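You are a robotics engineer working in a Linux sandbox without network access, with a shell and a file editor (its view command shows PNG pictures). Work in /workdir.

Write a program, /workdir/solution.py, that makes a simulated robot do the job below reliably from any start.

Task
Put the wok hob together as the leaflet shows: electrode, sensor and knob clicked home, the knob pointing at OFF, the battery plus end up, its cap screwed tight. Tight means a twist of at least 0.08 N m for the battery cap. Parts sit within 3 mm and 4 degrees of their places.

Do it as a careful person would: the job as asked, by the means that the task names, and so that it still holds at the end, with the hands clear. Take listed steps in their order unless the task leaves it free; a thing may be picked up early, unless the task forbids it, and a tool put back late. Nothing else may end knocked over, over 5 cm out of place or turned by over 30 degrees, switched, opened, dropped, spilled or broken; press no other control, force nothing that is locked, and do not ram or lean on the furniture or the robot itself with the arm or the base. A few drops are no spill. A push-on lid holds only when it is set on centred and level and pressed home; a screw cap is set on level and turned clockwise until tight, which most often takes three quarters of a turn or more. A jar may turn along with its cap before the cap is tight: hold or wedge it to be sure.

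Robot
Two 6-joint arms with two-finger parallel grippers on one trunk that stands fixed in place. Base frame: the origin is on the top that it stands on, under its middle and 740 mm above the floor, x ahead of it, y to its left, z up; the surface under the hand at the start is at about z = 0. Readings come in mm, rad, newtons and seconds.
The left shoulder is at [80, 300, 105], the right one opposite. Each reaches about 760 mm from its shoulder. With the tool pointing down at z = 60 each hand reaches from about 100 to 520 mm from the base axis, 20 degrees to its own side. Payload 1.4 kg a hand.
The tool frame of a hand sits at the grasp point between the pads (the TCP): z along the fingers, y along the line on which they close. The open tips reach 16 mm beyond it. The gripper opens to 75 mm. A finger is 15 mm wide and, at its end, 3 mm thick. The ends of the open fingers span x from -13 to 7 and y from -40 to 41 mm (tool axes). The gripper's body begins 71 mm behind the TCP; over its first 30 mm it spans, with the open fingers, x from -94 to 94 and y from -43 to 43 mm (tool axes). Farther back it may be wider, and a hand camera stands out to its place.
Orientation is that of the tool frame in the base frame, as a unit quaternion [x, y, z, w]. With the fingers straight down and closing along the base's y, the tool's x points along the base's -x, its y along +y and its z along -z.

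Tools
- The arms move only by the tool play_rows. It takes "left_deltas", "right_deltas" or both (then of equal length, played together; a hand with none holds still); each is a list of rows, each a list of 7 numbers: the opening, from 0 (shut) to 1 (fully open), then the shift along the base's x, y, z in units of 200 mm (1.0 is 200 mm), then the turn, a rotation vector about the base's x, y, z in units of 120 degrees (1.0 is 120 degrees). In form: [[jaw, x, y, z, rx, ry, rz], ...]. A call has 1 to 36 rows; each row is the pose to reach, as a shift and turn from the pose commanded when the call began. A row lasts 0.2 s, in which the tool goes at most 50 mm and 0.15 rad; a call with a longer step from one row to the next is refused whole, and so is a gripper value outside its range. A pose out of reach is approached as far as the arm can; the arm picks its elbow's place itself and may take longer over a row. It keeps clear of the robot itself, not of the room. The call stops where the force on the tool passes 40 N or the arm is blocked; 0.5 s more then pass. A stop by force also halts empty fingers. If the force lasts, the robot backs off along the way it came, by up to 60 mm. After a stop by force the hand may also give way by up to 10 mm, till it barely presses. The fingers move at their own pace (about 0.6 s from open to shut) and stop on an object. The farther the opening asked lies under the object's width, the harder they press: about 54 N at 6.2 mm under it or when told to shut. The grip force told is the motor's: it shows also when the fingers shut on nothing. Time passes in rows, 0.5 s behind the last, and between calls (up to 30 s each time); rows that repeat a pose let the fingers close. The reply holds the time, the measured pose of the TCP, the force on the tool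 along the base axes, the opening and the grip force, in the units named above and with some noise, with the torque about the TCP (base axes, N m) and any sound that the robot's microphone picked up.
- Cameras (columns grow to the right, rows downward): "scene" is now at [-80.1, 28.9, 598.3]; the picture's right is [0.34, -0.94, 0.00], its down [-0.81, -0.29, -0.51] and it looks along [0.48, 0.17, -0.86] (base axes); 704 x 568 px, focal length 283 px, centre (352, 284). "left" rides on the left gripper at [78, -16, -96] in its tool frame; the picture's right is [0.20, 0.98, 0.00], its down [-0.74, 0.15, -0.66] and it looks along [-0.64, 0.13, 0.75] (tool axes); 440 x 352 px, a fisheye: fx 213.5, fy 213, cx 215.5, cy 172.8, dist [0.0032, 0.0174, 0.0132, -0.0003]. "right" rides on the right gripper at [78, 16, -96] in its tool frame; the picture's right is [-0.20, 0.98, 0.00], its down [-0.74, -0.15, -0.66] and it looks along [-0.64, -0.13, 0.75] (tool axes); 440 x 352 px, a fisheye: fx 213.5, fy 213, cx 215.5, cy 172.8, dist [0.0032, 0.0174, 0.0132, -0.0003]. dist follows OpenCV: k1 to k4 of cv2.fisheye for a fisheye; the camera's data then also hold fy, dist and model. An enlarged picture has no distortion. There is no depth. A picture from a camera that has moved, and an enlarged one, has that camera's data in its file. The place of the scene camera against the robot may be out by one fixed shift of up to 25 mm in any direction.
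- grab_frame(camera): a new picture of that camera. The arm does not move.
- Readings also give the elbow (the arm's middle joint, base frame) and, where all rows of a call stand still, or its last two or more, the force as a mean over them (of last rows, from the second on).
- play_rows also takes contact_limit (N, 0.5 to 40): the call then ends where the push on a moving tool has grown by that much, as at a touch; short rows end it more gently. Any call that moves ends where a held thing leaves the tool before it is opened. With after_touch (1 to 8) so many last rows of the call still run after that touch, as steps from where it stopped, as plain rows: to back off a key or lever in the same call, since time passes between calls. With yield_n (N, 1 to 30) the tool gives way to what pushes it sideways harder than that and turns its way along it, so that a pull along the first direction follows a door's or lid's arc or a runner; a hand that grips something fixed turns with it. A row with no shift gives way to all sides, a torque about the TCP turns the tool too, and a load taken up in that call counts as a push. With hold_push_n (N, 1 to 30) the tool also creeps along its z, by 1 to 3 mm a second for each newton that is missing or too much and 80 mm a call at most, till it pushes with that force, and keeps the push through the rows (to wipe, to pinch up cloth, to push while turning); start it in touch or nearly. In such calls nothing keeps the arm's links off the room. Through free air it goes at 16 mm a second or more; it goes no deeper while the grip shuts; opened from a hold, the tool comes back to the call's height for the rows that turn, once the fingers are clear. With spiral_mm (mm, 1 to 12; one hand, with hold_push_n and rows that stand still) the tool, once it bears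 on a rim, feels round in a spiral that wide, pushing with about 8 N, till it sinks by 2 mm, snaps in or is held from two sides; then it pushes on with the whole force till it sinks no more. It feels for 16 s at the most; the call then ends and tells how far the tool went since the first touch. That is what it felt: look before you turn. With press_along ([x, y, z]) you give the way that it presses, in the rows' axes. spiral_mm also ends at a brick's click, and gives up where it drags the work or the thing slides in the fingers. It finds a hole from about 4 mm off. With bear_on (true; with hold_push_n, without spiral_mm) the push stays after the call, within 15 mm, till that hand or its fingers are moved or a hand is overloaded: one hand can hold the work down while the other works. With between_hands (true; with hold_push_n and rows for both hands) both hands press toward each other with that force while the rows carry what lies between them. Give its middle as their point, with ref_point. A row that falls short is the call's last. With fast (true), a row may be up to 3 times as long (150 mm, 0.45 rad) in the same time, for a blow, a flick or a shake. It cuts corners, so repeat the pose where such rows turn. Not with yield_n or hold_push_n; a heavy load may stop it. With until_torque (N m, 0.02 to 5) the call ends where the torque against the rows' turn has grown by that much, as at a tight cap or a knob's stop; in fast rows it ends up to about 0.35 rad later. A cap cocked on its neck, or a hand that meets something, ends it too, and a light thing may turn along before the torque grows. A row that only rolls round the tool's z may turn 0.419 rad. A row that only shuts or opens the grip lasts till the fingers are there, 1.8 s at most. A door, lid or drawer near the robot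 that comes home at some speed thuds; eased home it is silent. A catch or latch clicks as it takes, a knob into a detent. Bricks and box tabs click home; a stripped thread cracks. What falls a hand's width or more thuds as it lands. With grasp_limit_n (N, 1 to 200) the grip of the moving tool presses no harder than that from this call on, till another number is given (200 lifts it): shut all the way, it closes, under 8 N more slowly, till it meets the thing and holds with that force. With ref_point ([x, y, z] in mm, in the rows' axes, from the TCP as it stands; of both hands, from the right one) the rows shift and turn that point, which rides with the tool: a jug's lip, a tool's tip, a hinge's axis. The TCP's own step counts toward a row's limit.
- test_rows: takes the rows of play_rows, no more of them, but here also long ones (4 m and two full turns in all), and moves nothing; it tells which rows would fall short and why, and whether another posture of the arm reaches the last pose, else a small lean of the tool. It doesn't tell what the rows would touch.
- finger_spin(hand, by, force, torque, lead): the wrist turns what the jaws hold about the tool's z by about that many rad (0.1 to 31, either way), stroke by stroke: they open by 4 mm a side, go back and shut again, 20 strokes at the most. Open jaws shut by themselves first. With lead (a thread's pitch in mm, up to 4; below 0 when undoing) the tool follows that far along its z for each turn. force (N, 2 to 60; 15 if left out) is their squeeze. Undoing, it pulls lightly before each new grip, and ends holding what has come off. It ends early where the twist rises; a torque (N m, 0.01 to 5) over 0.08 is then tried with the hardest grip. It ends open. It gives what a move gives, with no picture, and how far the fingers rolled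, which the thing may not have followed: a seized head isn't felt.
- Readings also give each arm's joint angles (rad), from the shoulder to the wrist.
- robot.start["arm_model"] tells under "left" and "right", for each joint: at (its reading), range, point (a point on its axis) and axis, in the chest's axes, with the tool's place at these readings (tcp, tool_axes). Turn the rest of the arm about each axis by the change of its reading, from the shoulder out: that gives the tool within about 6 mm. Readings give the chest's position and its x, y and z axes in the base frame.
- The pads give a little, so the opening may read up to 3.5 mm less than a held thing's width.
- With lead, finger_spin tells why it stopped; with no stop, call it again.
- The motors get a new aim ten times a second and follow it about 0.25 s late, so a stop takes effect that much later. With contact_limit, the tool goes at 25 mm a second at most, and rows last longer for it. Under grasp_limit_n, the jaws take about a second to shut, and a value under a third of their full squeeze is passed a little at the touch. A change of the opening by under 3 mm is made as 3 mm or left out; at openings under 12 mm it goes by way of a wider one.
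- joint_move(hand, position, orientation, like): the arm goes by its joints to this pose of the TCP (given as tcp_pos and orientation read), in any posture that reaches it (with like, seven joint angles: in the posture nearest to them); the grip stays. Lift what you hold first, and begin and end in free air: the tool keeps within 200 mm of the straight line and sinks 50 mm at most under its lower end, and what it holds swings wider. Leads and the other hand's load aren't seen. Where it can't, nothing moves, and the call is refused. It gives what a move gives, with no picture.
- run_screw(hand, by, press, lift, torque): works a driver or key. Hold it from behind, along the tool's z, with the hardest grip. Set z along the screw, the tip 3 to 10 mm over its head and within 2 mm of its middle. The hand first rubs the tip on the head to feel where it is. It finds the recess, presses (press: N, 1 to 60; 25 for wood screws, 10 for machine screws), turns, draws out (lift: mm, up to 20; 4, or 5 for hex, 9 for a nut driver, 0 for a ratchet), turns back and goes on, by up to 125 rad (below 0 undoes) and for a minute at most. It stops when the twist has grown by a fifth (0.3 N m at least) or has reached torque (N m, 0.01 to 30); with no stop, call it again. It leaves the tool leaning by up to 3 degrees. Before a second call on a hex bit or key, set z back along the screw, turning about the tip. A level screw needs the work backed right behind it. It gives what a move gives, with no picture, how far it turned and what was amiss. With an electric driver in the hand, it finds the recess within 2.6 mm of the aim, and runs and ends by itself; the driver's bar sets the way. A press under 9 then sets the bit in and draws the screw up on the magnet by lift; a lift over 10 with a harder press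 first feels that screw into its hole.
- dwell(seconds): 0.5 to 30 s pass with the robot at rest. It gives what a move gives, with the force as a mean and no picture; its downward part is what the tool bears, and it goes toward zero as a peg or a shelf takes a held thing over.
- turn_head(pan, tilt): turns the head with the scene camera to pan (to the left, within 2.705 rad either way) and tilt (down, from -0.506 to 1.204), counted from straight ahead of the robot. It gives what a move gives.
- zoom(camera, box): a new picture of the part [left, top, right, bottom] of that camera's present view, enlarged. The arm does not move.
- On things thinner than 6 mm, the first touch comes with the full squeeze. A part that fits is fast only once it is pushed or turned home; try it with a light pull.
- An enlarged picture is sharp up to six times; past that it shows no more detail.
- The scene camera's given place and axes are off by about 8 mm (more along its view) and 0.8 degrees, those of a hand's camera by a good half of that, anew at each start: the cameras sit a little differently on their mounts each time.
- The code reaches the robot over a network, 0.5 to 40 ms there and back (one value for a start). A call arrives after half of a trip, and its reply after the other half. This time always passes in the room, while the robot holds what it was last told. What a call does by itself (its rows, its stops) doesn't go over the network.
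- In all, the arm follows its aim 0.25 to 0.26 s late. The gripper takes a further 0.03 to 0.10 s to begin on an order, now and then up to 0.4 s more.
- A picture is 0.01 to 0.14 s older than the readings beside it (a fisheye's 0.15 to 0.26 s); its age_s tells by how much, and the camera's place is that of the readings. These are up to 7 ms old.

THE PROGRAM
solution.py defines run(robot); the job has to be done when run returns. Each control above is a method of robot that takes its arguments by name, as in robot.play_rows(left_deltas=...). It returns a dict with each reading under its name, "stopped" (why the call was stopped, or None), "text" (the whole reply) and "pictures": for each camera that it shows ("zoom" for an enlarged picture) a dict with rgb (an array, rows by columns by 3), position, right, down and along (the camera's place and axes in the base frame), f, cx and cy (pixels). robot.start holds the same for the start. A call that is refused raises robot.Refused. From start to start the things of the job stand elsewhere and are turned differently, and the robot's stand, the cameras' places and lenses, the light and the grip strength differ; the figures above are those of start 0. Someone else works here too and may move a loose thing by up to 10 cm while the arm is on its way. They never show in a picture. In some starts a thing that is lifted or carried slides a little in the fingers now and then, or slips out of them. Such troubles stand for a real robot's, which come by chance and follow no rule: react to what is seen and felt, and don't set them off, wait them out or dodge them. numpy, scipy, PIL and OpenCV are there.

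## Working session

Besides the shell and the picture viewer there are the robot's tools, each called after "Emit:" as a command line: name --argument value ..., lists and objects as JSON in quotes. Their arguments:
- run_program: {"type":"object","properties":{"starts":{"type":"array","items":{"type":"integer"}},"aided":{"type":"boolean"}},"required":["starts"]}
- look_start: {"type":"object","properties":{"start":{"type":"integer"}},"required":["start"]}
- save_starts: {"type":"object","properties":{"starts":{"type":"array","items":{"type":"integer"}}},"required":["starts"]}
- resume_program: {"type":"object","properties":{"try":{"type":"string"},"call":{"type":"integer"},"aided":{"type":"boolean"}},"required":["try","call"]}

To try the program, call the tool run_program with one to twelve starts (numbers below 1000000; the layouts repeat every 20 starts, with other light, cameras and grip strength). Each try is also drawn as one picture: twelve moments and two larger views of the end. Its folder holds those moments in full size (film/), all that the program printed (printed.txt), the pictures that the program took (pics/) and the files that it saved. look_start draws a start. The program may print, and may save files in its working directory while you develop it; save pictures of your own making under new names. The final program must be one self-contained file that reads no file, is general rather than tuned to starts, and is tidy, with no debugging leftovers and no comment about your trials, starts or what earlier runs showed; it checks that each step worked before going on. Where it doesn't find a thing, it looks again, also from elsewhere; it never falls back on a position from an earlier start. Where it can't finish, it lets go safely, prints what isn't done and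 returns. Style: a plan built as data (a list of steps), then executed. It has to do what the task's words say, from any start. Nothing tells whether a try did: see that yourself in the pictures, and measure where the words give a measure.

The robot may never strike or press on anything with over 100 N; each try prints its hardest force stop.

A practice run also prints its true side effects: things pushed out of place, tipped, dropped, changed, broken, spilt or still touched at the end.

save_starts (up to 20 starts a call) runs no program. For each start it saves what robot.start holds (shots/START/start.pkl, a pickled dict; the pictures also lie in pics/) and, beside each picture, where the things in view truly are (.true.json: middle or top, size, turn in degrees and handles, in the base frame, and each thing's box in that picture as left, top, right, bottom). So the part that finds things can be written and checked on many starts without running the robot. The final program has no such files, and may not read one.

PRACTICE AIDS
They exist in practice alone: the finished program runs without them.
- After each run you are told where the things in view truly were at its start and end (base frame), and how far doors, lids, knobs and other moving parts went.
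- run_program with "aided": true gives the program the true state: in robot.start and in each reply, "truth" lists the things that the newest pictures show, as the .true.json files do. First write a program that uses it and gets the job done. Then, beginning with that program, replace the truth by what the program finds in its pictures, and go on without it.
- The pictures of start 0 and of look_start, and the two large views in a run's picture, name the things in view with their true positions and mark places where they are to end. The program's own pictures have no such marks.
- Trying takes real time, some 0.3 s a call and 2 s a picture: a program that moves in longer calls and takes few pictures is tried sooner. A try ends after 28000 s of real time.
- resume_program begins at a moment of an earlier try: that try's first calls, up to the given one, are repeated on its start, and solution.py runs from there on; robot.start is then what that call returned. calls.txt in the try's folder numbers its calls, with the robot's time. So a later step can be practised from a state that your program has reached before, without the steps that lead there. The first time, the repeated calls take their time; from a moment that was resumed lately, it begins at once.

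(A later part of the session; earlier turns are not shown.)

Emit:
run_program --starts '[57,59,20,21,23,25,28,29,30,31,34,35]'

```text
start 57: the program ran to its end; ended at 892 s after 946 calls; force stops 0; side effects: none; picture: runs/023_start57/film.png
truly, at the start (base frame, mm): burner head middle [464.0, -175.0, 32.0], turned -90.0 degrees; flame ring middle [464.0, -308.0, 19.0], turned -90.0 degrees; ring cover middle [336.0, -308.0, 19.0], turned -90.0 degrees; inner flame crown middle [368.0, -164.0, 23.0], turned -161.0 degrees; inner flame cover middle [234.0, -137.0, 20.0], turned -8.0 degrees; wok stand middle [420.0, 285.0, 49.0], turned -90.0 degrees; knob collar middle [276.0, 302.0, 17.0], turned -81.0 degrees; hob battery middle [195.0, -375.0, 25.0], turned 68.0 degrees; spark electrode middle [173.0, -235.0, 6.0], turned -167.0 degrees; flame sensor middle [159.0, -286.0, 7.0], turned -40.0 degrees; hob knob middle [157.0, 156.0, 13.0], turned 66.0 degrees; battery cap middle [188.0, 399.0, 13.0], turned 1.0 degrees; orange t-shirt middle [368.0, -478.0, 36.0], its own corners (two of the hem, then the upper outer ends) [[372.0, -557.0, 5.0], [364.0, -485.0, 5.0], [466.0, -429.0, 5.0], [291.0, -533.0, 5.0]], the middle of its top edge [391.0, -394.0, 9.0], 21% lying open; washing basket middle [377.0, -481.0, 40.0], turned 0.0 degrees; gas rail leaflet middle [641.0, 265.0, 133.0], turned -90.0 degrees; wok hob leaflet middle [651.0, -191.0, 133.0], turned -91.0 degrees
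truly, at the end (base frame, mm): burner head middle [408.0, 30.0, 100.0], turned -63.0 degrees; flame ring middle [407.0, 31.0, 105.0], turned -29.0 degrees; ring cover middle [407.0, 31.0, 113.0], turned -25.0 degrees; inner flame crown middle [407.0, 30.0, 121.0], turned -134.0 degrees; inner flame cover middle [407.0, 30.0, 133.0], turned -41.0 degrees; wok stand middle [409.0, 31.0, 109.0], turned -90.0 degrees; knob collar middle [272.0, -44.0, 77.0], turned -154.0 degrees; spark electrode middle [361.0, 74.0, 97.0], turned -86.0 degrees; flame sensor middle [361.0, -14.0, 98.0], turned 137.0 degrees; hob knob middle [272.0, -45.0, 95.0], turned -91.0 degrees; battery cap middle [272.0, 105.0, 85.0], turned -111.0 degrees; orange t-shirt middle [368.0, -478.0, 36.0], its own corners (two of the hem, then the upper outer ends) [[372.0, -557.0, 5.0], [364.0, -485.0, 5.0], [466.0, -429.0, 5.0], [291.0, -533.0, 5.0]], the middle of its top edge [391.0, -394.0, 9.0], 21% lying open; washing basket middle [377.0, -481.0, 40.0], turned 0.0 degrees; checked tea towel middle [405.0, 570.0, 21.0], its own corners [[261.0, 570.0, 1.0], [417.0, 506.0, 1.0], [503.0, 634.0, 1.0], [368.0, 613.0, 4.0]], 22% lying open; gas rail leaflet middle [641.0, 265.0, 133.0], turned -90.0 degrees
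The hob is assembled.

start 59: the program ran to its end; ended at 1087 s after 1134 calls; force stops 0; side effects: none; picture: runs/023_start59/film.png
truly, at the start (base frame, mm): burner head middle [451.0, -170.0, 32.0], turned -180.0 degrees; flame ring middle [464.0, -308.0, 19.0], turned -90.0 degrees; ring cover middle [336.0, -308.0, 19.0], turned -90.0 degrees; inner flame crown middle [352.0, -170.0, 23.0], turned -90.0 degrees; inner flame cover middle [184.0, -305.0, 8.0], turned -9.0 degrees; wok stand middle [420.0, 285.0, 49.0], turned -90.0 degrees; knob collar middle [262.0, 290.0, 17.0], turned -90.0 degrees; spark electrode middle [231.0, -194.0, 18.0], turned 97.0 degrees; flame sensor middle [160.0, -222.0, 7.0], turned 161.0 degrees; hob knob middle [262.0, 210.0, 25.0], turned -65.0 degrees; battery cap middle [182.0, 336.0, 13.0], turned 168.0 degrees; orange t-shirt middle [368.0, -478.0, 36.0], its own corners (two of the hem, then the upper outer ends) [[372.0, -557.0, 5.0], [364.0, -485.0, 5.0], [466.0, -429.0, 5.0], [291.0, -533.0, 5.0]], the middle of its top edge [391.0, -394.0, 9.0], 21% lying open; washing basket middle [377.0, -481.0, 40.0], turned 0.0 degrees; gas rail leaflet middle [641.0, 265.0, 133.0], turned -90.0 degrees; wok hob leaflet middle [649.0, -237.0, 133.0], turned -91.0 degrees; wok hob case middle [372.0, 30.0, 53.0], turned -90.0 degrees
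truly, at the end (base frame, mm): burner head middle [407.0, 30.0, 100.0], turned -150.0 degrees; flame ring middle [406.0, 29.0, 105.0], turned -35.0 degrees; ring cover middle [407.0, 30.0, 113.0], turned -15.0 degrees; inner flame crown middle [406.0, 30.0, 121.0], turned -79.0 degrees; inner flame cover middle [406.0, 30.0, 133.0], turned -31.0 degrees; wok stand middle [408.0, 29.0, 109.0], turned -90.0 degrees; knob collar middle [271.0, -45.0, 77.0], turned -161.0 degrees; spark electrode middle [361.0, 74.0, 97.0], turned 40.0 degrees; flame sensor middle [361.0, -14.0, 98.0], turned -107.0 degrees; hob knob middle [272.0, -45.0, 95.0], turned -90.0 degrees; battery cap middle [272.0, 105.0, 85.0], turned 156.0 degrees; orange t-shirt middle [368.0, -478.0, 36.0], its own corners (two of the hem, then the upper outer ends) [[372.0, -557.0, 5.0], [364.0, -485.0, 5.0], [466.0, -429.0, 5.0], [291.0, -533.0, 5.0]], the middle of its top edge [391.0, -394.0, 9.0], 21% lying open; washing basket middle [377.0, -481.0, 40.0], turned 0.0 degrees; checked tea towel middle [405.0, 570.0, 21.0], its own corners [[261.0, 570.0, 1.0], [417.0, 506.0, 1.0], [503.0, 634.0, 1.0], [368.0, 613.0, 4.0]], 22% lying open; gas rail leaflet middle [641.0, 265.0, 133.0], turned -90.0 degrees
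electrode: the electrode is not where it was
battery: the battery is not between the pads
The hob is assembled.

start 20: the program ran to its end; ended at 849 s after 890 calls; force stops 0; side effects: none; picture: runs/023_start20/film.png
truly, at the start (base frame, mm): burner head middle [464.0, -75.0, 32.0], turned -90.0 degrees; flame ring middle [464.0, -208.0, 19.0], turned -90.0 degrees; ring cover middle [336.0, -208.0, 19.0], turned -90.0 degrees; inner flame crown middle [351.0, -120.0, 23.0], turned -73.0 degrees; inner flame cover middle [260.0, -74.0, 20.0], turned 169.0 degrees; wok stand middle [423.0, 445.0, 49.0], turned 96.0 degrees; knob collar middle [280.0, 437.0, 17.0], turned -179.0 degrees; hob battery middle [159.0, -229.0, 25.0], turned -93.0 degrees; spark electrode middle [153.0, -153.0, 6.0], turned 134.0 degrees; flame sensor middle [219.0, -179.0, 19.0], turned -96.0 degrees; hob knob middle [179.0, 308.0, 13.0], turned 77.0 degrees; battery cap middle [200.0, 431.0, 13.0], turned 116.0 degrees; orange t-shirt middle [368.0, -378.0, 36.0], its own corners (two of the hem, then the upper outer ends) [[372.0, -457.0, 5.0], [364.0, -385.0, 5.0], [466.0, -329.0, 5.0], [291.0, -433.0, 5.0]], the middle of its top edge [391.0, -294.0, 9.0], 21% lying open; washing basket middle [377.0, -381.0, 40.0], turned 0.0 degrees; wok hob case middle [372.0, 130.0, 53.0], turned -90.0 degrees; wok hob work board middle [372.0, 130.0, 13.0], turned -90.0 degrees
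truly, at the end (base frame, mm): burner head middle [407.0, 130.0, 100.0], turned -78.0 degrees; flame ring middle [406.0, 130.0, 105.0], turned -21.0 degrees; ring cover middle [407.0, 130.0, 113.0], turned -33.0 degrees; inner flame crown middle [407.0, 130.0, 121.0], turned -43.0 degrees; inner flame cover middle [407.0, 129.0, 133.0], turned -156.0 degrees; wok stand middle [406.0, 130.0, 109.0], turned 0.0 degrees; knob collar middle [272.0, 55.0, 77.0], turned 109.0 degrees; spark electrode middle [361.0, 174.0, 97.0], turned 113.0 degrees; flame sensor middle [361.0, 86.0, 98.0], turned -155.0 degrees; hob knob middle [272.0, 55.0, 95.0], turned -90.0 degrees; battery cap middle [272.0, 205.0, 85.0], turned 84.0 degrees; orange t-shirt middle [368.0, -378.0, 36.0], its own corners (two of the hem, then the upper outer ends) [[372.0, -457.0, 5.0], [364.0, -385.0, 5.0], [466.0, -329.0, 5.0], [291.0, -433.0, 5.0]], the middle of its top edge [391.0, -294.0, 9.0], 21% lying open; washing basket middle [377.0, -381.0, 40.0], turned 0.0 degrees; wok hob case middle [372.0, 130.0, 53.0], turned -90.0 degrees; light switch rocker middle [735.0, -400.0, 583.0], turned to 7.0 degrees (shut -7.0, open 7.0); gas rail leaflet middle [641.0, 365.0, 133.0], turned -90.0 degrees
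truly, parts that move: light switch rocker turns from -7 (shut) to 7 (open) degrees: 7 at the start, 7 to 7 on the way, 7 at the end
The hob is assembled.

start 21: the program ran to its end; ended at 1001 s after 1049 calls; force stops 0; side effects: none; picture: runs/023_start21/film.png
truly, at the start (base frame, mm): burner head middle [464.0, -75.0, 32.0], turned -90.0 degrees; flame ring middle [464.0, -208.0, 19.0], turned -90.0 degrees; ring cover middle [336.0, -208.0, 19.0], turned -90.0 degrees; inner flame crown middle [340.0, -117.0, 23.0], turned 85.0 degrees; inner flame cover middle [189.0, -202.0, 8.0], turned -135.0 degrees; wok stand middle [420.0, 385.0, 49.0], turned -90.0 degrees; knob collar middle [263.0, 412.0, 17.0], turned 40.0 degrees; hob battery middle [163.0, -264.0, 25.0], turned 12.0 degrees; spark electrode middle [158.0, -74.0, 6.0], turned 154.0 degrees; flame sensor middle [172.0, -147.0, 7.0], turned 170.0 degrees; hob knob middle [185.0, 272.0, 13.0], turned 61.0 degrees; battery cap middle [251.0, 501.0, 25.0], turned 83.0 degrees; orange t-shirt middle [368.0, -378.0, 36.0], its own corners (two of the hem, then the upper outer ends) [[372.0, -457.0, 5.0], [364.0, -385.0, 5.0], [466.0, -329.0, 5.0], [291.0, -433.0, 5.0]], the middle of its top edge [391.0, -294.0, 9.0], 21% lying open; washing basket middle [377.0, -381.0, 40.0], turned 0.0 degrees; wok hob case middle [372.0, 130.0, 53.0], turned -90.0 degrees; wok hob work board middle [372.0, 130.0, 13.0], turned -90.0 degrees
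truly, at the end (base frame, mm): burner head middle [407.0, 129.0, 100.0], turned -82.0 degrees; flame ring middle [406.0, 129.0, 105.0], turned -8.0 degrees; ring cover middle [408.0, 129.0, 113.0], turned -73.0 degrees; inner flame crown middle [407.0, 129.0, 121.0], turned 118.0 degrees; inner flame cover middle [407.0, 129.0, 133.0], turned -127.0 degrees; wok stand middle [408.0, 130.0, 109.0], turned -180.0 degrees; knob collar middle [271.0, 54.0, 77.0], turned -28.0 degrees; hob battery middle [272.0, 204.0, 67.0], turned 75.0 degrees; spark electrode middle [361.0, 174.0, 97.0], turned 114.0 degrees; flame sensor middle [361.0, 86.0, 98.0], turned -62.0 degrees; hob knob middle [272.0, 55.0, 95.0], turned -89.0 degrees; battery cap middle [272.0, 205.0, 85.0], turned 1.0 degrees; orange t-shirt middle [368.0, -378.0, 36.0], its own corners (two of the hem, then the upper outer ends) [[372.0, -457.0, 5.0], [364.0, -385.0, 5.0], [466.0, -329.0, 5.0], [291.0, -433.0, 5.0]], the middle of its top edge [391.0, -294.0, 9.0], 21% lying open; washing basket middle [377.0, -381.0, 40.0], turned 0.0 degrees; gas rail leaflet middle [641.0, 365.0, 133.0], turned -90.0 degrees; wok hob case middle [372.0, 130.0, 53.0], turned -90.0 degrees
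truly, parts that move: light switch rocker turns from -7 (shut) to 7 (open) degrees: 7 at the start, 7 to 7 on the way, 7 at the end
The hob is assembled.

start 23: the program ran to its end; ended at 875 s after 970 calls; force stops 0; side effects: none; picture: runs/023_start23/film.png
truly, at the start (base frame, mm): burner head middle [464.0, -75.0, 32.0], turned -90.0 degrees; flame ring middle [464.0, -208.0, 19.0], turned -90.0 degrees; ring cover middle [336.0, -208.0, 19.0], turned -90.0 degrees; inner flame crown middle [338.0, -104.0, 23.0], turned 32.0 degrees; inner flame cover middle [255.0, -58.0, 20.0], turned 57.0 degrees; wok stand middle [422.0, 364.0, 49.0], turned -2.0 degrees; knob collar middle [265.0, 419.0, 17.0], turned 47.0 degrees; hob battery middle [207.0, -232.0, 25.0], turned -142.0 degrees; spark electrode middle [198.0, -96.0, 6.0], turned -170.0 degrees; flame sensor middle [153.0, -180.0, 7.0], turned 142.0 degrees; hob knob middle [285.0, 304.0, 25.0], turned 175.0 degrees; battery cap middle [250.0, 501.0, 25.0], turned -126.0 degrees; orange t-shirt middle [368.0, -378.0, 36.0], its own corners (two of the hem, then the upper outer ends) [[372.0, -457.0, 5.0], [364.0, -385.0, 5.0], [466.0, -329.0, 5.0], [291.0, -433.0, 5.0]], the middle of its top edge [391.0, -294.0, 9.0], 21% lying open; washing basket middle [377.0, -381.0, 40.0], turned 0.0 degrees; wok hob case middle [372.0, 130.0, 53.0], turned -90.0 degrees; wok hob work board middle [372.0, 130.0, 13.0], turned -90.0 degrees
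truly, at the end (base frame, mm): burner head middle [407.0, 129.0, 100.0], turned -80.0 degrees; flame ring middle [407.0, 130.0, 105.0], turned -6.0 degrees; ring cover middle [408.0, 130.0, 113.0], turned -31.0 degrees; inner flame crown middle [407.0, 130.0, 121.0], turned 63.0 degrees; inner flame cover middle [407.0, 129.0, 133.0], turned 90.0 degrees; wok stand middle [406.0, 130.0, 109.0], turned -90.0 degrees; knob collar middle [272.0, 54.0, 77.0], turned -30.0 degrees; hob battery middle [272.0, 205.0, 67.0], turned -80.0 degrees; spark electrode middle [361.0, 174.0, 97.0], turned -129.0 degrees; flame sensor middle [361.0, 86.0, 98.0], turned -35.0 degrees; hob knob middle [272.0, 55.0, 95.0], turned -89.0 degrees; battery cap middle [272.0, 205.0, 85.0], turned 156.0 degrees; orange t-shirt middle [368.0, -378.0, 36.0], its own corners (two of the hem, then the upper outer ends) [[372.0, -457.0, 5.0], [364.0, -385.0, 5.0], [466.0, -329.0, 5.0], [291.0, -433.0, 5.0]], the middle of its top edge [391.0, -294.0, 9.0], 21% lying open; washing basket middle [377.0, -381.0, 40.0], turned 0.0 degrees; gas rail leaflet middle [641.0, 365.0, 133.0], turned -90.0 degrees; wok hob case middle [372.0, 130.0, 53.0], turned -90.0 degrees
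The hob is assembled.

start 25: the program ran to its end; ended at 1033 s after 1141 calls; force stops 0; side effects: none; picture: runs/023_start25/film.png
truly, at the start (base frame, mm): burner head middle [456.0, -65.0, 32.0], turned -169.0 degrees; flame ring middle [464.0, -208.0, 19.0], turned -90.0 degrees; ring cover middle [337.0, -188.0, 19.0], turned -86.0 degrees; inner flame crown middle [362.0, -89.0, 23.0], turned -95.0 degrees; inner flame cover middle [195.0, -221.0, 8.0], turned -5.0 degrees; wok stand middle [410.0, 406.0, 49.0], turned 14.0 degrees; knob collar middle [262.0, 390.0, 17.0], turned -90.0 degrees; hob battery middle [247.0, -235.0, 37.0], turned -90.0 degrees; spark electrode middle [267.0, -54.0, 18.0], turned 131.0 degrees; flame sensor middle [201.0, -174.0, 6.0], turned 177.0 degrees; hob knob middle [186.0, 258.0, 13.0], turned -63.0 degrees; battery cap middle [196.0, 507.0, 13.0], turned 47.0 degrees; orange t-shirt middle [368.0, -378.0, 36.0], its own corners (two of the hem, then the upper outer ends) [[372.0, -457.0, 5.0], [364.0, -385.0, 5.0], [466.0, -329.0, 5.0], [291.0, -433.0, 5.0]], the middle of its top edge [391.0, -294.0, 9.0], 21% lying open; washing basket middle [377.0, -381.0, 40.0], turned 0.0 degrees; wok hob case middle [372.0, 130.0, 53.0], turned -90.0 degrees; wok hob work board middle [372.0, 130.0, 13.0], turned -90.0 degrees
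truly, at the end (base frame, mm): burner head middle [407.0, 130.0, 100.0], turned -161.0 degrees; flame ring middle [408.0, 130.0, 105.0], turned 51.0 degrees; ring cover middle [408.0, 129.0, 113.0], turned -59.0 degrees; inner flame crown middle [408.0, 129.0, 121.0], turned -97.0 degrees; inner flame cover middle [407.0, 129.0, 133.0], turned -5.0 degrees; wok stand middle [407.0, 130.0, 109.0], turned -90.0 degrees; knob collar middle [272.0, 55.0, 77.0], turned -173.0 degrees; hob battery middle [272.0, 206.0, 67.0], turned -31.0 degrees; spark electrode middle [361.0, 174.0, 97.0], turned 78.0 degrees; flame sensor middle [361.0, 86.0, 98.0], turned 32.0 degrees; hob knob middle [272.0, 55.0, 95.0], turned -90.0 degrees; battery cap middle [272.0, 205.0, 85.0], turned -113.0 degrees; orange t-shirt middle [368.0, -378.0, 36.0], its own corners (two of the hem, then the upper outer ends) [[372.0, -457.0, 5.0], [364.0, -385.0, 5.0], [466.0, -329.0, 5.0], [291.0, -433.0, 5.0]], the middle of its top edge [391.0, -294.0, 9.0], 21% lying open; washing basket middle [377.0, -381.0, 40.0], turned 0.0 degrees; light switch rocker middle [735.0, -400.0, 583.0], turned to 7.0 degrees (shut -7.0, open 7.0); wok hob case middle [372.0, 130.0, 53.0], turned -90.0 degrees
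truly, parts that move: light switch rocker turns from -7 (shut) to 7 (open) degrees: 7 at the start, 7 to 7 on the way, 7 at the end
The hob is assembled.

start 28: the program ran to its end; ended at 1009 s after 977 calls; force stops 0; side effects: none; picture: runs/023_start28/film.png
truly, at the start (base frame, mm): burner head middle [464.0, -75.0, 32.0], turned -90.0 degrees; flame ring middle [464.0, -208.0, 19.0], turned -90.0 degrees; ring cover middle [336.0, -208.0, 19.0], turned -90.0 degrees; inner flame crown middle [170.0, -20.0, 11.0], turned 143.0 degrees; inner flame cover middle [239.0, -77.0, 20.0], turned -169.0 degrees; wok stand middle [420.0, 385.0, 49.0], turned -90.0 degrees; knob collar middle [370.0, 528.0, 17.0], turned -176.0 degrees; hob battery middle [170.0, -255.0, 25.0], turned -124.0 degrees; spark electrode middle [283.0, -73.0, 18.0], turned 179.0 degrees; flame sensor middle [217.0, -171.0, 18.0], turned -25.0 degrees; hob knob middle [218.0, 295.0, 25.0], turned -42.0 degrees; battery cap middle [198.0, 447.0, 13.0], turned -27.0 degrees; orange t-shirt middle [368.0, -378.0, 36.0], its own corners (two of the hem, then the upper outer ends) [[372.0, -457.0, 5.0], [364.0, -385.0, 5.0], [466.0, -329.0, 5.0], [291.0, -433.0, 5.0]], the middle of its top edge [391.0, -294.0, 9.0], 21% lying open; washing basket middle [377.0, -381.0, 40.0], turned 0.0 degrees; wok hob case middle [372.0, 130.0, 53.0], turned -90.0 degrees; wok hob work board middle [372.0, 130.0, 13.0], turned -90.0 degrees
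truly, at the end (base frame, mm): burner head middle [407.0, 130.0, 100.0], turned -75.0 degrees; flame ring middle [407.0, 130.0, 105.0], turned -12.0 degrees; ring cover middle [408.0, 128.0, 113.0], turned -30.0 degrees; inner flame crown middle [170.0, -20.0, 11.0], turned 143.0 degrees; inner flame cover middle [239.0, -77.0, 20.0], turned -169.0 degrees; wok stand middle [420.0, 385.0, 49.0], turned -90.0 degrees; knob collar middle [370.0, 528.0, 17.0], turned -176.0 degrees; hob battery middle [170.0, -255.0, 25.0], turned -124.0 degrees; spark electrode middle [361.0, 174.0, 97.0], turned 128.0 degrees; flame sensor middle [361.0, 86.0, 98.0], turned -129.0 degrees; hob knob middle [218.0, 295.0, 25.0], turned -42.0 degrees; battery cap middle [198.0, 447.0, 13.0], turned -27.0 degrees; orange t-shirt middle [368.0, -378.0, 36.0], its own corners (two of the hem, then the upper outer ends) [[372.0, -457.0, 5.0], [364.0, -385.0, 5.0], [466.0, -329.0, 5.0], [291.0, -433.0, 5.0]], the middle of its top edge [391.0, -294.0, 9.0], 21% lying open; washing basket middle [377.0, -381.0, 40.0], turned 0.0 degrees; wok hob case middle [372.0, 130.0, 53.0], turned -90.0 degrees; gas rail leaflet middle [641.0, 365.0, 133.0], turned -90.0 degrees
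crown: the crown is not to be found
crown: the crown is not to be found
crown: the crown is not to be found
Not done: crown, crown cover, collar, battery, knob, battery cap, wok stand

start 29: the program ran to its end; ended at 1114 s after 1205 calls; force stops 0; side effects: none; picture: runs/023_start29/film.png
truly, at the start (base frame, mm): burner head middle [455.0, -174.0, 32.0], turned -168.0 degrees; flame ring middle [464.0, -308.0, 19.0], turned -90.0 degrees; ring cover middle [336.0, -308.0, 19.0], turned -90.0 degrees; inner flame crown middle [341.0, -215.0, 23.0], turned -149.0 degrees; inner flame cover middle [176.0, -318.0, 8.0], turned -84.0 degrees; wok stand middle [420.0, 285.0, 49.0], turned -90.0 degrees; knob collar middle [349.0, 425.0, 17.0], turned 40.0 degrees; hob battery middle [247.0, -335.0, 37.0], turned -90.0 degrees; spark electrode middle [166.0, -158.0, 6.0], turned -136.0 degrees; flame sensor middle [152.0, -237.0, 7.0], turned 128.0 degrees; hob knob middle [155.0, 179.0, 13.0], turned 139.0 degrees; battery cap middle [243.0, 318.0, 25.0], turned 151.0 degrees; orange t-shirt middle [368.0, -478.0, 36.0], its own corners (two of the hem, then the upper outer ends) [[372.0, -557.0, 5.0], [364.0, -485.0, 5.0], [466.0, -429.0, 5.0], [291.0, -533.0, 5.0]], the middle of its top edge [391.0, -394.0, 9.0], 21% lying open; washing basket middle [377.0, -481.0, 40.0], turned 0.0 degrees; gas rail leaflet middle [641.0, 265.0, 133.0], turned -90.0 degrees; wok hob leaflet middle [645.0, -197.0, 133.0], turned -89.0 degrees
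truly, at the end (base frame, mm): burner head middle [407.0, 30.0, 100.0], turned -148.0 degrees; flame ring middle [406.0, 30.0, 105.0], turned -48.0 degrees; ring cover middle [406.0, 31.0, 113.0], turned -28.0 degrees; inner flame crown middle [406.0, 30.0, 121.0], turned -121.0 degrees; inner flame cover middle [406.0, 30.0, 133.0], turned -37.0 degrees; wok stand middle [408.0, 30.0, 109.0], turned -90.0 degrees; knob collar middle [272.0, -45.0, 77.0], turned -39.0 degrees; hob battery middle [272.0, 106.0, 67.0], turned 8.0 degrees; spark electrode middle [361.0, 74.0, 97.0], turned 96.0 degrees; flame sensor middle [361.0, -14.0, 98.0], turned -24.0 degrees; hob knob middle [272.0, -45.0, 95.0], turned -90.0 degrees; battery cap middle [272.0, 105.0, 85.0], turned 81.0 degrees; orange t-shirt middle [368.0, -478.0, 36.0], its own corners (two of the hem, then the upper outer ends) [[372.0, -557.0, 5.0], [364.0, -485.0, 5.0], [466.0, -429.0, 5.0], [291.0, -533.0, 5.0]], the middle of its top edge [391.0, -394.0, 9.0], 21% lying open; washing basket middle [377.0, -481.0, 40.0], turned 0.0 degrees; checked tea towel middle [405.0, 570.0, 21.0], its own corners [[261.0, 570.0, 1.0], [417.0, 506.0, 1.0], [503.0, 634.0, 1.0], [368.0, 613.0, 4.0]], 22% lying open; gas rail leaflet middle [641.0, 265.0, 133.0], turned -90.0 degrees
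flame ring: the flame ring is not where it was
The hob is assembled.

start 30: the program ran to its end; ended at 878 s after 964 calls; force stops 0; side effects: none; picture: runs/023_start30/film.png
truly, at the start (base frame, mm): burner head middle [464.0, -175.0, 32.0], turned -90.0 degrees; flame ring middle [464.0, -308.0, 19.0], turned -90.0 degrees; ring cover middle [321.0, -286.0, 19.0], turned -6.0 degrees; inner flame crown middle [204.0, -127.0, 12.0], turned -180.0 degrees; inner flame cover middle [167.0, -335.0, 8.0], turned -3.0 degrees; wok stand middle [420.0, 285.0, 49.0], turned -90.0 degrees; knob collar middle [280.0, 316.0, 17.0], turned -17.0 degrees; hob battery middle [247.0, -335.0, 37.0], turned -90.0 degrees; spark electrode middle [278.0, -159.0, 18.0], turned -116.0 degrees; flame sensor middle [183.0, -234.0, 7.0], turned -166.0 degrees; hob knob middle [204.0, 187.0, 20.0], turned -88.0 degrees; battery cap middle [252.0, 458.0, 13.0], turned -50.0 degrees; orange t-shirt middle [368.0, -478.0, 36.0], its own corners (two of the hem, then the upper outer ends) [[372.0, -557.0, 5.0], [364.0, -485.0, 5.0], [466.0, -429.0, 5.0], [291.0, -533.0, 5.0]], the middle of its top edge [391.0, -394.0, 9.0], 21% lying open; washing basket middle [377.0, -481.0, 40.0], turned 0.0 degrees; gas rail leaflet middle [641.0, 265.0, 133.0], turned -90.0 degrees; wok hob case middle [372.0, 30.0, 53.0], turned -90.0 degrees
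truly, at the end (base frame, mm): burner head middle [407.0, 30.0, 100.0], turned -59.0 degrees; flame ring middle [408.0, 30.0, 105.0], turned -37.0 degrees; ring cover middle [407.0, 31.0, 113.0], turned 76.0 degrees; inner flame crown middle [407.0, 29.0, 121.0], turned -150.0 degrees; inner flame cover middle [407.0, 29.0, 133.0], turned -93.0 degrees; wok stand middle [407.0, 29.0, 109.0], turned -90.0 degrees; knob collar middle [272.0, -45.0, 77.0], turned -96.0 degrees; hob battery middle [272.0, 105.0, 67.0], turned 13.0 degrees; spark electrode middle [361.0, 74.0, 97.0], turned 81.0 degrees; flame sensor middle [361.0, -14.0, 98.0], turned -89.0 degrees; hob knob middle [272.0, -45.0, 95.0], turned -90.0 degrees; battery cap middle [272.0, 105.0, 85.0], turned -156.0 degrees; orange t-shirt middle [368.0, -478.0, 36.0], its own corners (two of the hem, then the upper outer ends) [[372.0, -557.0, 5.0], [364.0, -485.0, 5.0], [466.0, -429.0, 5.0], [291.0, -533.0, 5.0]], the middle of its top edge [391.0, -394.0, 9.0], 21% lying open; washing basket middle [377.0, -481.0, 40.0], turned 0.0 degrees; checked tea towel middle [405.0, 570.0, 21.0], its own corners [[261.0, 570.0, 1.0], [417.0, 506.0, 1.0], [503.0, 634.0, 1.0], [368.0, 613.0, 4.0]], 22% lying open; gas rail leaflet middle [641.0, 265.0, 133.0], turned -90.0 degrees
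burner head: the burner head is not where it was
The hob is assembled.

start 31: the program ran to its end; ended at 953 s after 1107 calls; force stops 0; side effects: none; picture: runs/023_start31/film.png
truly, at the start (base frame, mm): burner head middle [464.0, 25.0, 32.0], turned -90.0 degrees; flame ring middle [464.0, -108.0, 19.0], turned -90.0 degrees; ring cover middle [323.0, -92.0, 19.0], turned -18.0 degrees; inner flame crown middle [371.0, 21.0, 23.0], turned 141.0 degrees; inner flame cover middle [158.0, -62.0, 8.0], turned 108.0 degrees; wok stand middle [420.0, 485.0, 49.0], turned -90.0 degrees; knob collar middle [317.0, 635.0, 14.0], turned 33.0 degrees; hob battery middle [175.0, -148.0, 25.0], turned -69.0 degrees; spark electrode middle [206.0, 58.0, 6.0], turned 159.0 degrees; flame sensor middle [203.0, -115.0, 10.0], turned -164.0 degrees; battery cap middle [197.0, 529.0, 13.0], turned -67.0 degrees; orange t-shirt middle [368.0, -278.0, 36.0], its own corners (two of the hem, then the upper outer ends) [[372.0, -357.0, 5.0], [364.0, -285.0, 5.0], [466.0, -229.0, 5.0], [291.0, -333.0, 5.0]], the middle of its top edge [391.0, -194.0, 9.0], 21% lying open; wok hob case middle [372.0, 230.0, 53.0], turned -90.0 degrees; washing basket middle [377.0, -281.0, 40.0], turned 0.0 degrees; wok hob work board middle [372.0, 230.0, 13.0], turned -90.0 degrees; gas rail leaflet middle [641.0, 465.0, 133.0], turned -90.0 degrees
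truly, at the end (base frame, mm): burner head middle [407.0, 230.0, 100.0], turned -74.0 degrees; flame ring middle [408.0, 229.0, 105.0], turned -32.0 degrees; ring cover middle [406.0, 229.0, 113.0], turned 34.0 degrees; inner flame crown middle [407.0, 230.0, 121.0], turned 177.0 degrees; inner flame cover middle [407.0, 230.0, 133.0], turned 179.0 degrees; wok stand middle [407.0, 230.0, 109.0], turned -180.0 degrees; knob collar middle [272.0, 155.0, 77.0], turned -87.0 degrees; hob battery middle [271.0, 304.0, 67.0], turned 21.0 degrees; spark electrode middle [361.0, 274.0, 97.0], turned 163.0 degrees; flame sensor middle [361.0, 186.0, 98.0], turned -95.0 degrees; hob knob middle [272.0, 155.0, 95.0], turned -89.0 degrees; battery cap middle [272.0, 305.0, 85.0], turned -84.0 degrees; wok hob case middle [372.0, 230.0, 53.0], turned -90.0 degrees; orange t-shirt middle [368.0, -278.0, 36.0], its own corners (two of the hem, then the upper outer ends) [[372.0, -357.0, 5.0], [364.0, -285.0, 5.0], [466.0, -229.0, 5.0], [291.0, -333.0, 5.0]], the middle of its top edge [391.0, -194.0, 9.0], 21% lying open; washing basket middle [377.0, -281.0, 40.0], turned 0.0 degrees; wok hob work board middle [372.0, 230.0, 13.0], turned -90.0 degrees
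wok stand: the left arm was halted: stopped in row 7 (left hand): the held thing left the tool; the commanded pose is now the measured one
The hob is assembled.

start 34: the program ran to its end; ended at 953 s after 1063 calls; force stops 0; side effects: none; picture: runs/023_start34/film.png
truly, at the start (base frame, mm): burner head middle [457.0, -89.0, 32.0], turned -2.0 degrees; flame ring middle [464.0, -208.0, 19.0], turned -90.0 degrees; ring cover middle [336.0, -208.0, 19.0], turned -90.0 degrees; inner flame crown middle [323.0, -44.0, 23.0], turned -50.0 degrees; inner flame cover middle [173.0, -43.0, 8.0], turned -159.0 degrees; wok stand middle [420.0, 385.0, 49.0], turned -90.0 degrees; knob collar middle [262.0, 390.0, 17.0], turned -90.0 degrees; hob battery middle [170.0, -239.0, 25.0], turned -67.0 degrees; spark electrode middle [164.0, -137.0, 6.0], turned 109.0 degrees; flame sensor middle [247.0, -180.0, 36.0], turned -90.0 degrees; hob knob middle [186.0, 258.0, 13.0], turned 98.0 degrees; orange t-shirt middle [368.0, -378.0, 36.0], its own corners (two of the hem, then the upper outer ends) [[372.0, -457.0, 5.0], [364.0, -385.0, 5.0], [466.0, -329.0, 5.0], [291.0, -433.0, 5.0]], the middle of its top edge [391.0, -294.0, 9.0], 21% lying open; washing basket middle [377.0, -381.0, 40.0], turned 0.0 degrees; wok hob case middle [372.0, 130.0, 53.0], turned -90.0 degrees; wok hob work board middle [372.0, 130.0, 13.0], turned -90.0 degrees; gas rail leaflet middle [641.0, 365.0, 133.0], turned -90.0 degrees
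truly, at the end (base frame, mm): burner head middle [408.0, 130.0, 100.0], turned 5.0 degrees; flame ring middle [408.0, 130.0, 105.0], turned -16.0 degrees; ring cover middle [407.0, 131.0, 113.0], turned -30.0 degrees; inner flame crown middle [407.0, 130.0, 121.0], turned 8.0 degrees; inner flame cover middle [407.0, 131.0, 133.0], turned -112.0 degrees; wok stand middle [407.0, 130.0, 109.0], turned -180.0 degrees; knob collar middle [271.0, 55.0, 77.0], turned -163.0 degrees; spark electrode middle [361.0, 174.0, 97.0], turned 113.0 degrees; flame sensor middle [361.0, 86.0, 98.0], turned -47.0 degrees; hob knob middle [272.0, 55.0, 95.0], turned -90.0 degrees; battery cap middle [272.0, 205.0, 85.0], turned -71.0 degrees; orange t-shirt middle [368.0, -378.0, 36.0], its own corners (two of the hem, then the upper outer ends) [[372.0, -457.0, 5.0], [364.0, -385.0, 5.0], [466.0, -329.0, 5.0], [291.0, -433.0, 5.0]], the middle of its top edge [391.0, -294.0, 9.0], 21% lying open; washing basket middle [377.0, -381.0, 40.0], turned 0.0 degrees; wok hob case middle [372.0, 130.0, 53.0], turned -90.0 degrees; gas rail leaflet middle [641.0, 365.0, 133.0], turned -90.0 degrees; light switch rocker middle [735.0, -400.0, 583.0], turned to 7.0 degrees (shut -7.0, open 7.0)
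truly, parts that move: light switch rocker turns from -7 (shut) to 7 (open) degrees: 7 at the start, 7 to 7 on the way, 7 at the end
The hob is assembled.

start 35: the program ran to its end; ended at 994 s after 1038 calls; force stops 0; side effects: none; picture: runs/023_start35/film.png
truly, at the start (base frame, mm): burner head middle [464.0, -225.0, 32.0], turned -90.0 degrees; flame ring middle [464.0, -358.0, 19.0], turned -90.0 degrees; ring cover middle [336.0, -358.0, 19.0], turned -90.0 degrees; inner flame crown middle [187.0, -177.0, 11.0], turned 70.0 degrees; inner flame cover middle [161.0, -264.0, 8.0], turned -31.0 degrees; wok stand middle [433.0, 282.0, 49.0], turned -94.0 degrees; knob collar middle [280.0, 255.0, 17.0], turned 120.0 degrees; spark electrode middle [278.0, -269.0, 18.0], turned -178.0 degrees; flame sensor middle [201.0, -331.0, 7.0], turned 62.0 degrees; hob knob middle [163.0, 184.0, 13.0], turned 14.0 degrees; battery cap middle [224.0, 340.0, 25.0], turned -103.0 degrees; wok hob leaflet middle [641.0, -255.0, 133.0], turned -90.0 degrees; checked tea towel middle [405.0, 520.0, 21.0], its own corners [[261.0, 520.0, 1.0], [417.0, 456.0, 1.0], [503.0, 584.0, 1.0], [368.0, 563.0, 4.0]], 22% lying open; orange t-shirt middle [368.0, -528.0, 36.0], its own corners (two of the hem, then the upper outer ends) [[372.0, -607.0, 5.0], [364.0, -535.0, 5.0], [466.0, -479.0, 5.0], [291.0, -583.0, 5.0]], the middle of its top edge [391.0, -444.0, 9.0], 21% lying open; gas rail leaflet middle [641.0, 215.0, 133.0], turned -90.0 degrees; washing basket middle [377.0, -531.0, 40.0], turned 0.0 degrees
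truly, at the end (base frame, mm): burner head middle [407.0, -20.0, 100.0], turned -66.0 degrees; flame ring middle [407.0, -21.0, 105.0], turned -30.0 degrees; ring cover middle [408.0, -20.0, 113.0], turned -13.0 degrees; inner flame crown middle [408.0, -20.0, 121.0], turned 94.0 degrees; inner flame cover middle [407.0, -20.0, 133.0], turned 62.0 degrees; wok stand middle [407.0, -21.0, 109.0], turned 180.0 degrees; knob collar middle [272.0, -95.0, 77.0], turned 52.0 degrees; hob battery middle [273.0, 55.0, 67.0], turned 114.0 degrees; spark electrode middle [361.0, 24.0, 97.0], turned 84.0 degrees; flame sensor middle [361.0, -64.0, 98.0], turned -63.0 degrees; hob knob middle [272.0, -95.0, 95.0], turned -90.0 degrees; battery cap middle [272.0, 55.0, 85.0], turned 171.0 degrees; orange t-shirt middle [368.0, -528.0, 36.0], its own corners (two of the hem, then the upper outer ends) [[372.0, -607.0, 5.0], [364.0, -535.0, 5.0], [466.0, -479.0, 5.0], [291.0, -583.0, 5.0]], the middle of its top edge [391.0, -444.0, 9.0], 21% lying open; checked tea towel middle [405.0, 520.0, 21.0], its own corners [[261.0, 520.0, 1.0], [417.0, 456.0, 1.0], [503.0, 584.0, 1.0], [368.0, 563.0, 4.0]], 22% lying open; washing basket middle [377.0, -531.0, 40.0], turned 0.0 degrees
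The hob is assembled.
```

```bash
cd /workdir/dev; grep -E "found|GONE|TROUBLE|PUT" ../runs/023_start28/notes.txt | cut -c1-150; ls *.py | tr '\n' ' '; cat re2.py
```

```text
[109s c66 v46] found wok stand 0 0.86 [ 47.99 254.92  48.92] 0.13 true None
[110s c66 v46] found burner head 0 1.09 [  92.16 -205.24   31.93] 0.15 true None
[111s c66 v46] found ring cover 0 1.12 [ -35.69 -338.47   19.28] 0.20 true None
[112s c66 v46] found flame ring 0 1.12 [  92.55 -338.49   19.08] 0.06 true None
[114s c66 v46] found battery 0 0.92 [-201.98 -385.61   25.24] 1.10 true None
[114s c66 v46] found collar 0 1.21 [ -1.87 398.11  16.36] 179.74 true None
[117s c66 v46] found knob 0 0.97 [-154.23  164.92   25.58] 0.55 true None
[117s c66 v46] found crown cover 0 1.11 [-133.08 -207.18   20.15] 0.06 true None
[120s c66 v46] found battery cap 0 0.98 [-174.12  316.94   12.58] 0.12 true None
[121s c66 v46] found sensor 0 0.92 [-154.64 -301.32   18.61] 89.23 true None
[123s c66 v46] found electrode 0 0.96 [ -89.02 -203.31   18.28] 89.28 true None
[234s c125 v73] PUT electrode [243.36 -89.62  90.11   0.  ] None
[363s c183 v92] PUT electrode [0.16 1.86 1.05 0.  ] None
[459s c227 v107] PUT sensor [157.88 -78.64  89.92   0.  ] None
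[689s c348 v132] PUT sensor [0.17 1.27 0.02 0.  ] None
[729s c372 v141] PUT sensor [0.18 0.29 0.28 0.  ] None
[800s c426 v158] PUT burner head [0.5  0.03 0.17 0.  ] None
[864s c484 v175] PUT flame ring [ 0.74 -0.22  0.05  0.  ] None
[941s c541 v192] PUT ring cover [1.68 0.11 0.17 0.  ] None
[1119s c685 v302] TROUBLE the crown is not to be found
[1295s c829 v412] TROUBLE the crown is not to be found
[1464s c973 v522] TROUBLE the crown is not to be found
a1.py a3.py armfit.py calls.py chk.py e1.py e10.py e11.py e12.py e13.py e2.py e3.py e4.py e5.py e6.py e7.py e8.py e9.py fl.py hobfit.py kin0.py lib.py lv.py mont.py off.py p1.py p2.py partfit.py pl.py q1.py q2.py q3.py q4.py q5.py q6.py q7.py q8.py re1.py re2.py refit.py rt.py sh.py sh2.py side.py sub.py t1.py t10.py t11.py t12.py t13.py t14.py t2.py t3.py t4.py t5.py t6.py t7.py t8.py t9.py # replay the first survey of a log
from lib import *
import sys,lib
def replay(L,i):
    c=cell_at(L,i); it=iter(range(i,9999)); c.look=lambda *a,**k:view_at(L,c,next(it))
    if not len(c.wood['scene']): c.wood=list(L['states'].values())[0]['wood']
    return c
def first_survey(L):
    v=[int(re.search(r' v(\d+)',s)[1]) for s in L['notes'] if 'errors' in s][-1]; return v
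if __name__=='__main__':
  for run in sys.argv[1:]:
    run,*at=run.split(':'); L=load(run); lib.note=lambda *a:None
    if at: c=replay(L,int(at[0])); s=Survey(c,'scene',np.array([-207,-154,70.]),190)
    else: c=replay(L,first_survey(L)); s=Survey(c,'scene')
    t=time.time(); s.find([p for p in c.parts.values() if p.T is None],FAIR_FIT); txt=f'{run[4:]} {time.time()-t:.0f}s'
    ref=list(L['states'].values())[0]['parts']
    for n,p in c.parts.items():
        if p.T is None: txt+=f' {n}:None'; continue
        if not at and ref[n][0] is not None and (norm(p.centre-apply(ref[n][0],p.middle))>2 or p.T[:3,2]@ref[n][0][:3,2]<.99): txt+=f' {n}:DIFF{p.centre}{p.T[:3,2]}'
        if p.height<3*p.radius and not p.reversible:
            T=p.T; px=s.view.pixels(p.centre); p.T=None; txt+=f' {n[:7]} '+'/'.join(f'{s.identify(p,px,[A])[0]:.2f}' for A in p.attitudes()[0]); p.T=T
    print(txt,flush=True)
```

```bash
cd /workdir; ls; ls dev; ls runs 2>/dev/null | tail -30; cat dev/re2.py; cat dev/mk.sh dev/fin.sh
```

```text
dev
lay.py
pics
runs
shots
solution.py
src
src_bak1
src_bak2
src_bak3
src_bak4
src_bak5
start0
a1.py
a3.py
armfit.py
bias.pkl
calls.py
chk.py
cols.pkl
e1.py
e10.py
e11.py
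e12.py
e13.py
e2.py
e3.py
e4.py
e5.py
e6.py
e7.py
e8.py
e9.py
fin.sh
fl.py
hob.pkl
hobfit.py
kin0.py
lib.py
lv.py
mk.sh
mont.py
n.sh
o1
o2
obs.pkl
off.py
p1.py
p2.py
partfit.py
pl.py
q1.py
q2.py
q3.py
q4.py
q5.py
q6.py
q7.py
q8.py
re1.py
re2.py
refit.py
rt.py
sh.py
sh2.py
side.py
sub.py
t1.py
t10.py
t11.py
t12.py
t13.py
t14.py
t2.py
t3.py
t4.py
t5.py
t6.py
t7.py
t8.py
t9.py
018_start15
018_start3
018_start5
018_start8
018_start9
019_start10
020_start3
021_start3
022_start22
022_start24
022_start26
022_start27
022_start32
022_start33
022_start36
022_start37
022_start38
022_start39
023_start20
023_start21
023_start23
023_start25
023_start28
023_start29
023_start30
023_start31
023_start34
023_start35
023_start57
023_start59
# replay the first survey of a log
from lib import *
import sys,lib
def replay(L,i):
    c=cell_at(L,i); it=iter(range(i,9999)); c.look=lambda *a,**k:view_at(L,c,next(it))
    if not len(c.wood['scene']): c.wood=list(L['states'].values())[0]['wood']
    return c
def first_survey(L):
    v=[int(re.search(r' v(\d+)',s)[1]) for s in L['notes'] if 'errors' in s][-1]; return v
if __name__=='__main__':
  for run in sys.argv[1:]:
    run,*at=run.split(':'); L=load(run); lib.note=lambda *a:None
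    if at: c=replay(L,int(at[0])); s=Survey(c,'scene',np.array([-207,-154,70.]),190)
    else: c=replay(L,first_survey(L)); s=Survey(c,'scene')
    t=time.time(); s.find([p for p in c.parts.values() if p.T is None],FAIR_FIT); txt=f'{run[4:]} {time.time()-t:.0f}s'
    ref=list(L['states'].values())[0]['parts']
    for n,p in c.parts.items():
        if p.T is None: txt+=f' {n}:None'; continue
        if not at and ref[n][0] is not None and (norm(p.centre-apply(ref[n][0],p.middle))>2 or p.T[:3,2]@ref[n][0][:3,2]<.99): txt+=f' {n}:DIFF{p.centre}{p.T[:3,2]}'
        if p.height<3*p.radius and not p.reversible:
            T=p.T; px=s.view.pixels(p.centre); p.T=None; txt+=f' {n[:7]} '+'/'.join(f'{s.identify(p,px,[A])[0]:.2f}' for A in p.attitudes()[0]); p.T=T
    print(txt,flush=True)
#!/bin/bash
cat /workdir/src/[a-y]_*.py $1 > /workdir/solution.py
#!/bin/bash
cat /workdir/src/[a-j]_*.py | grep -v '# dev$' > /workdir/solution.py
python -m py_compile /workdir/solution.py && rm -rf /workdir/__pycache__
grep -nE '\bnote\(|_LOG|_true|\.tag\b' /workdir/solution.py
wc -l /workdir/solution.py; awk 'length>125{print FILENAME": "FNR": "length}' /workdir/solution.py
```

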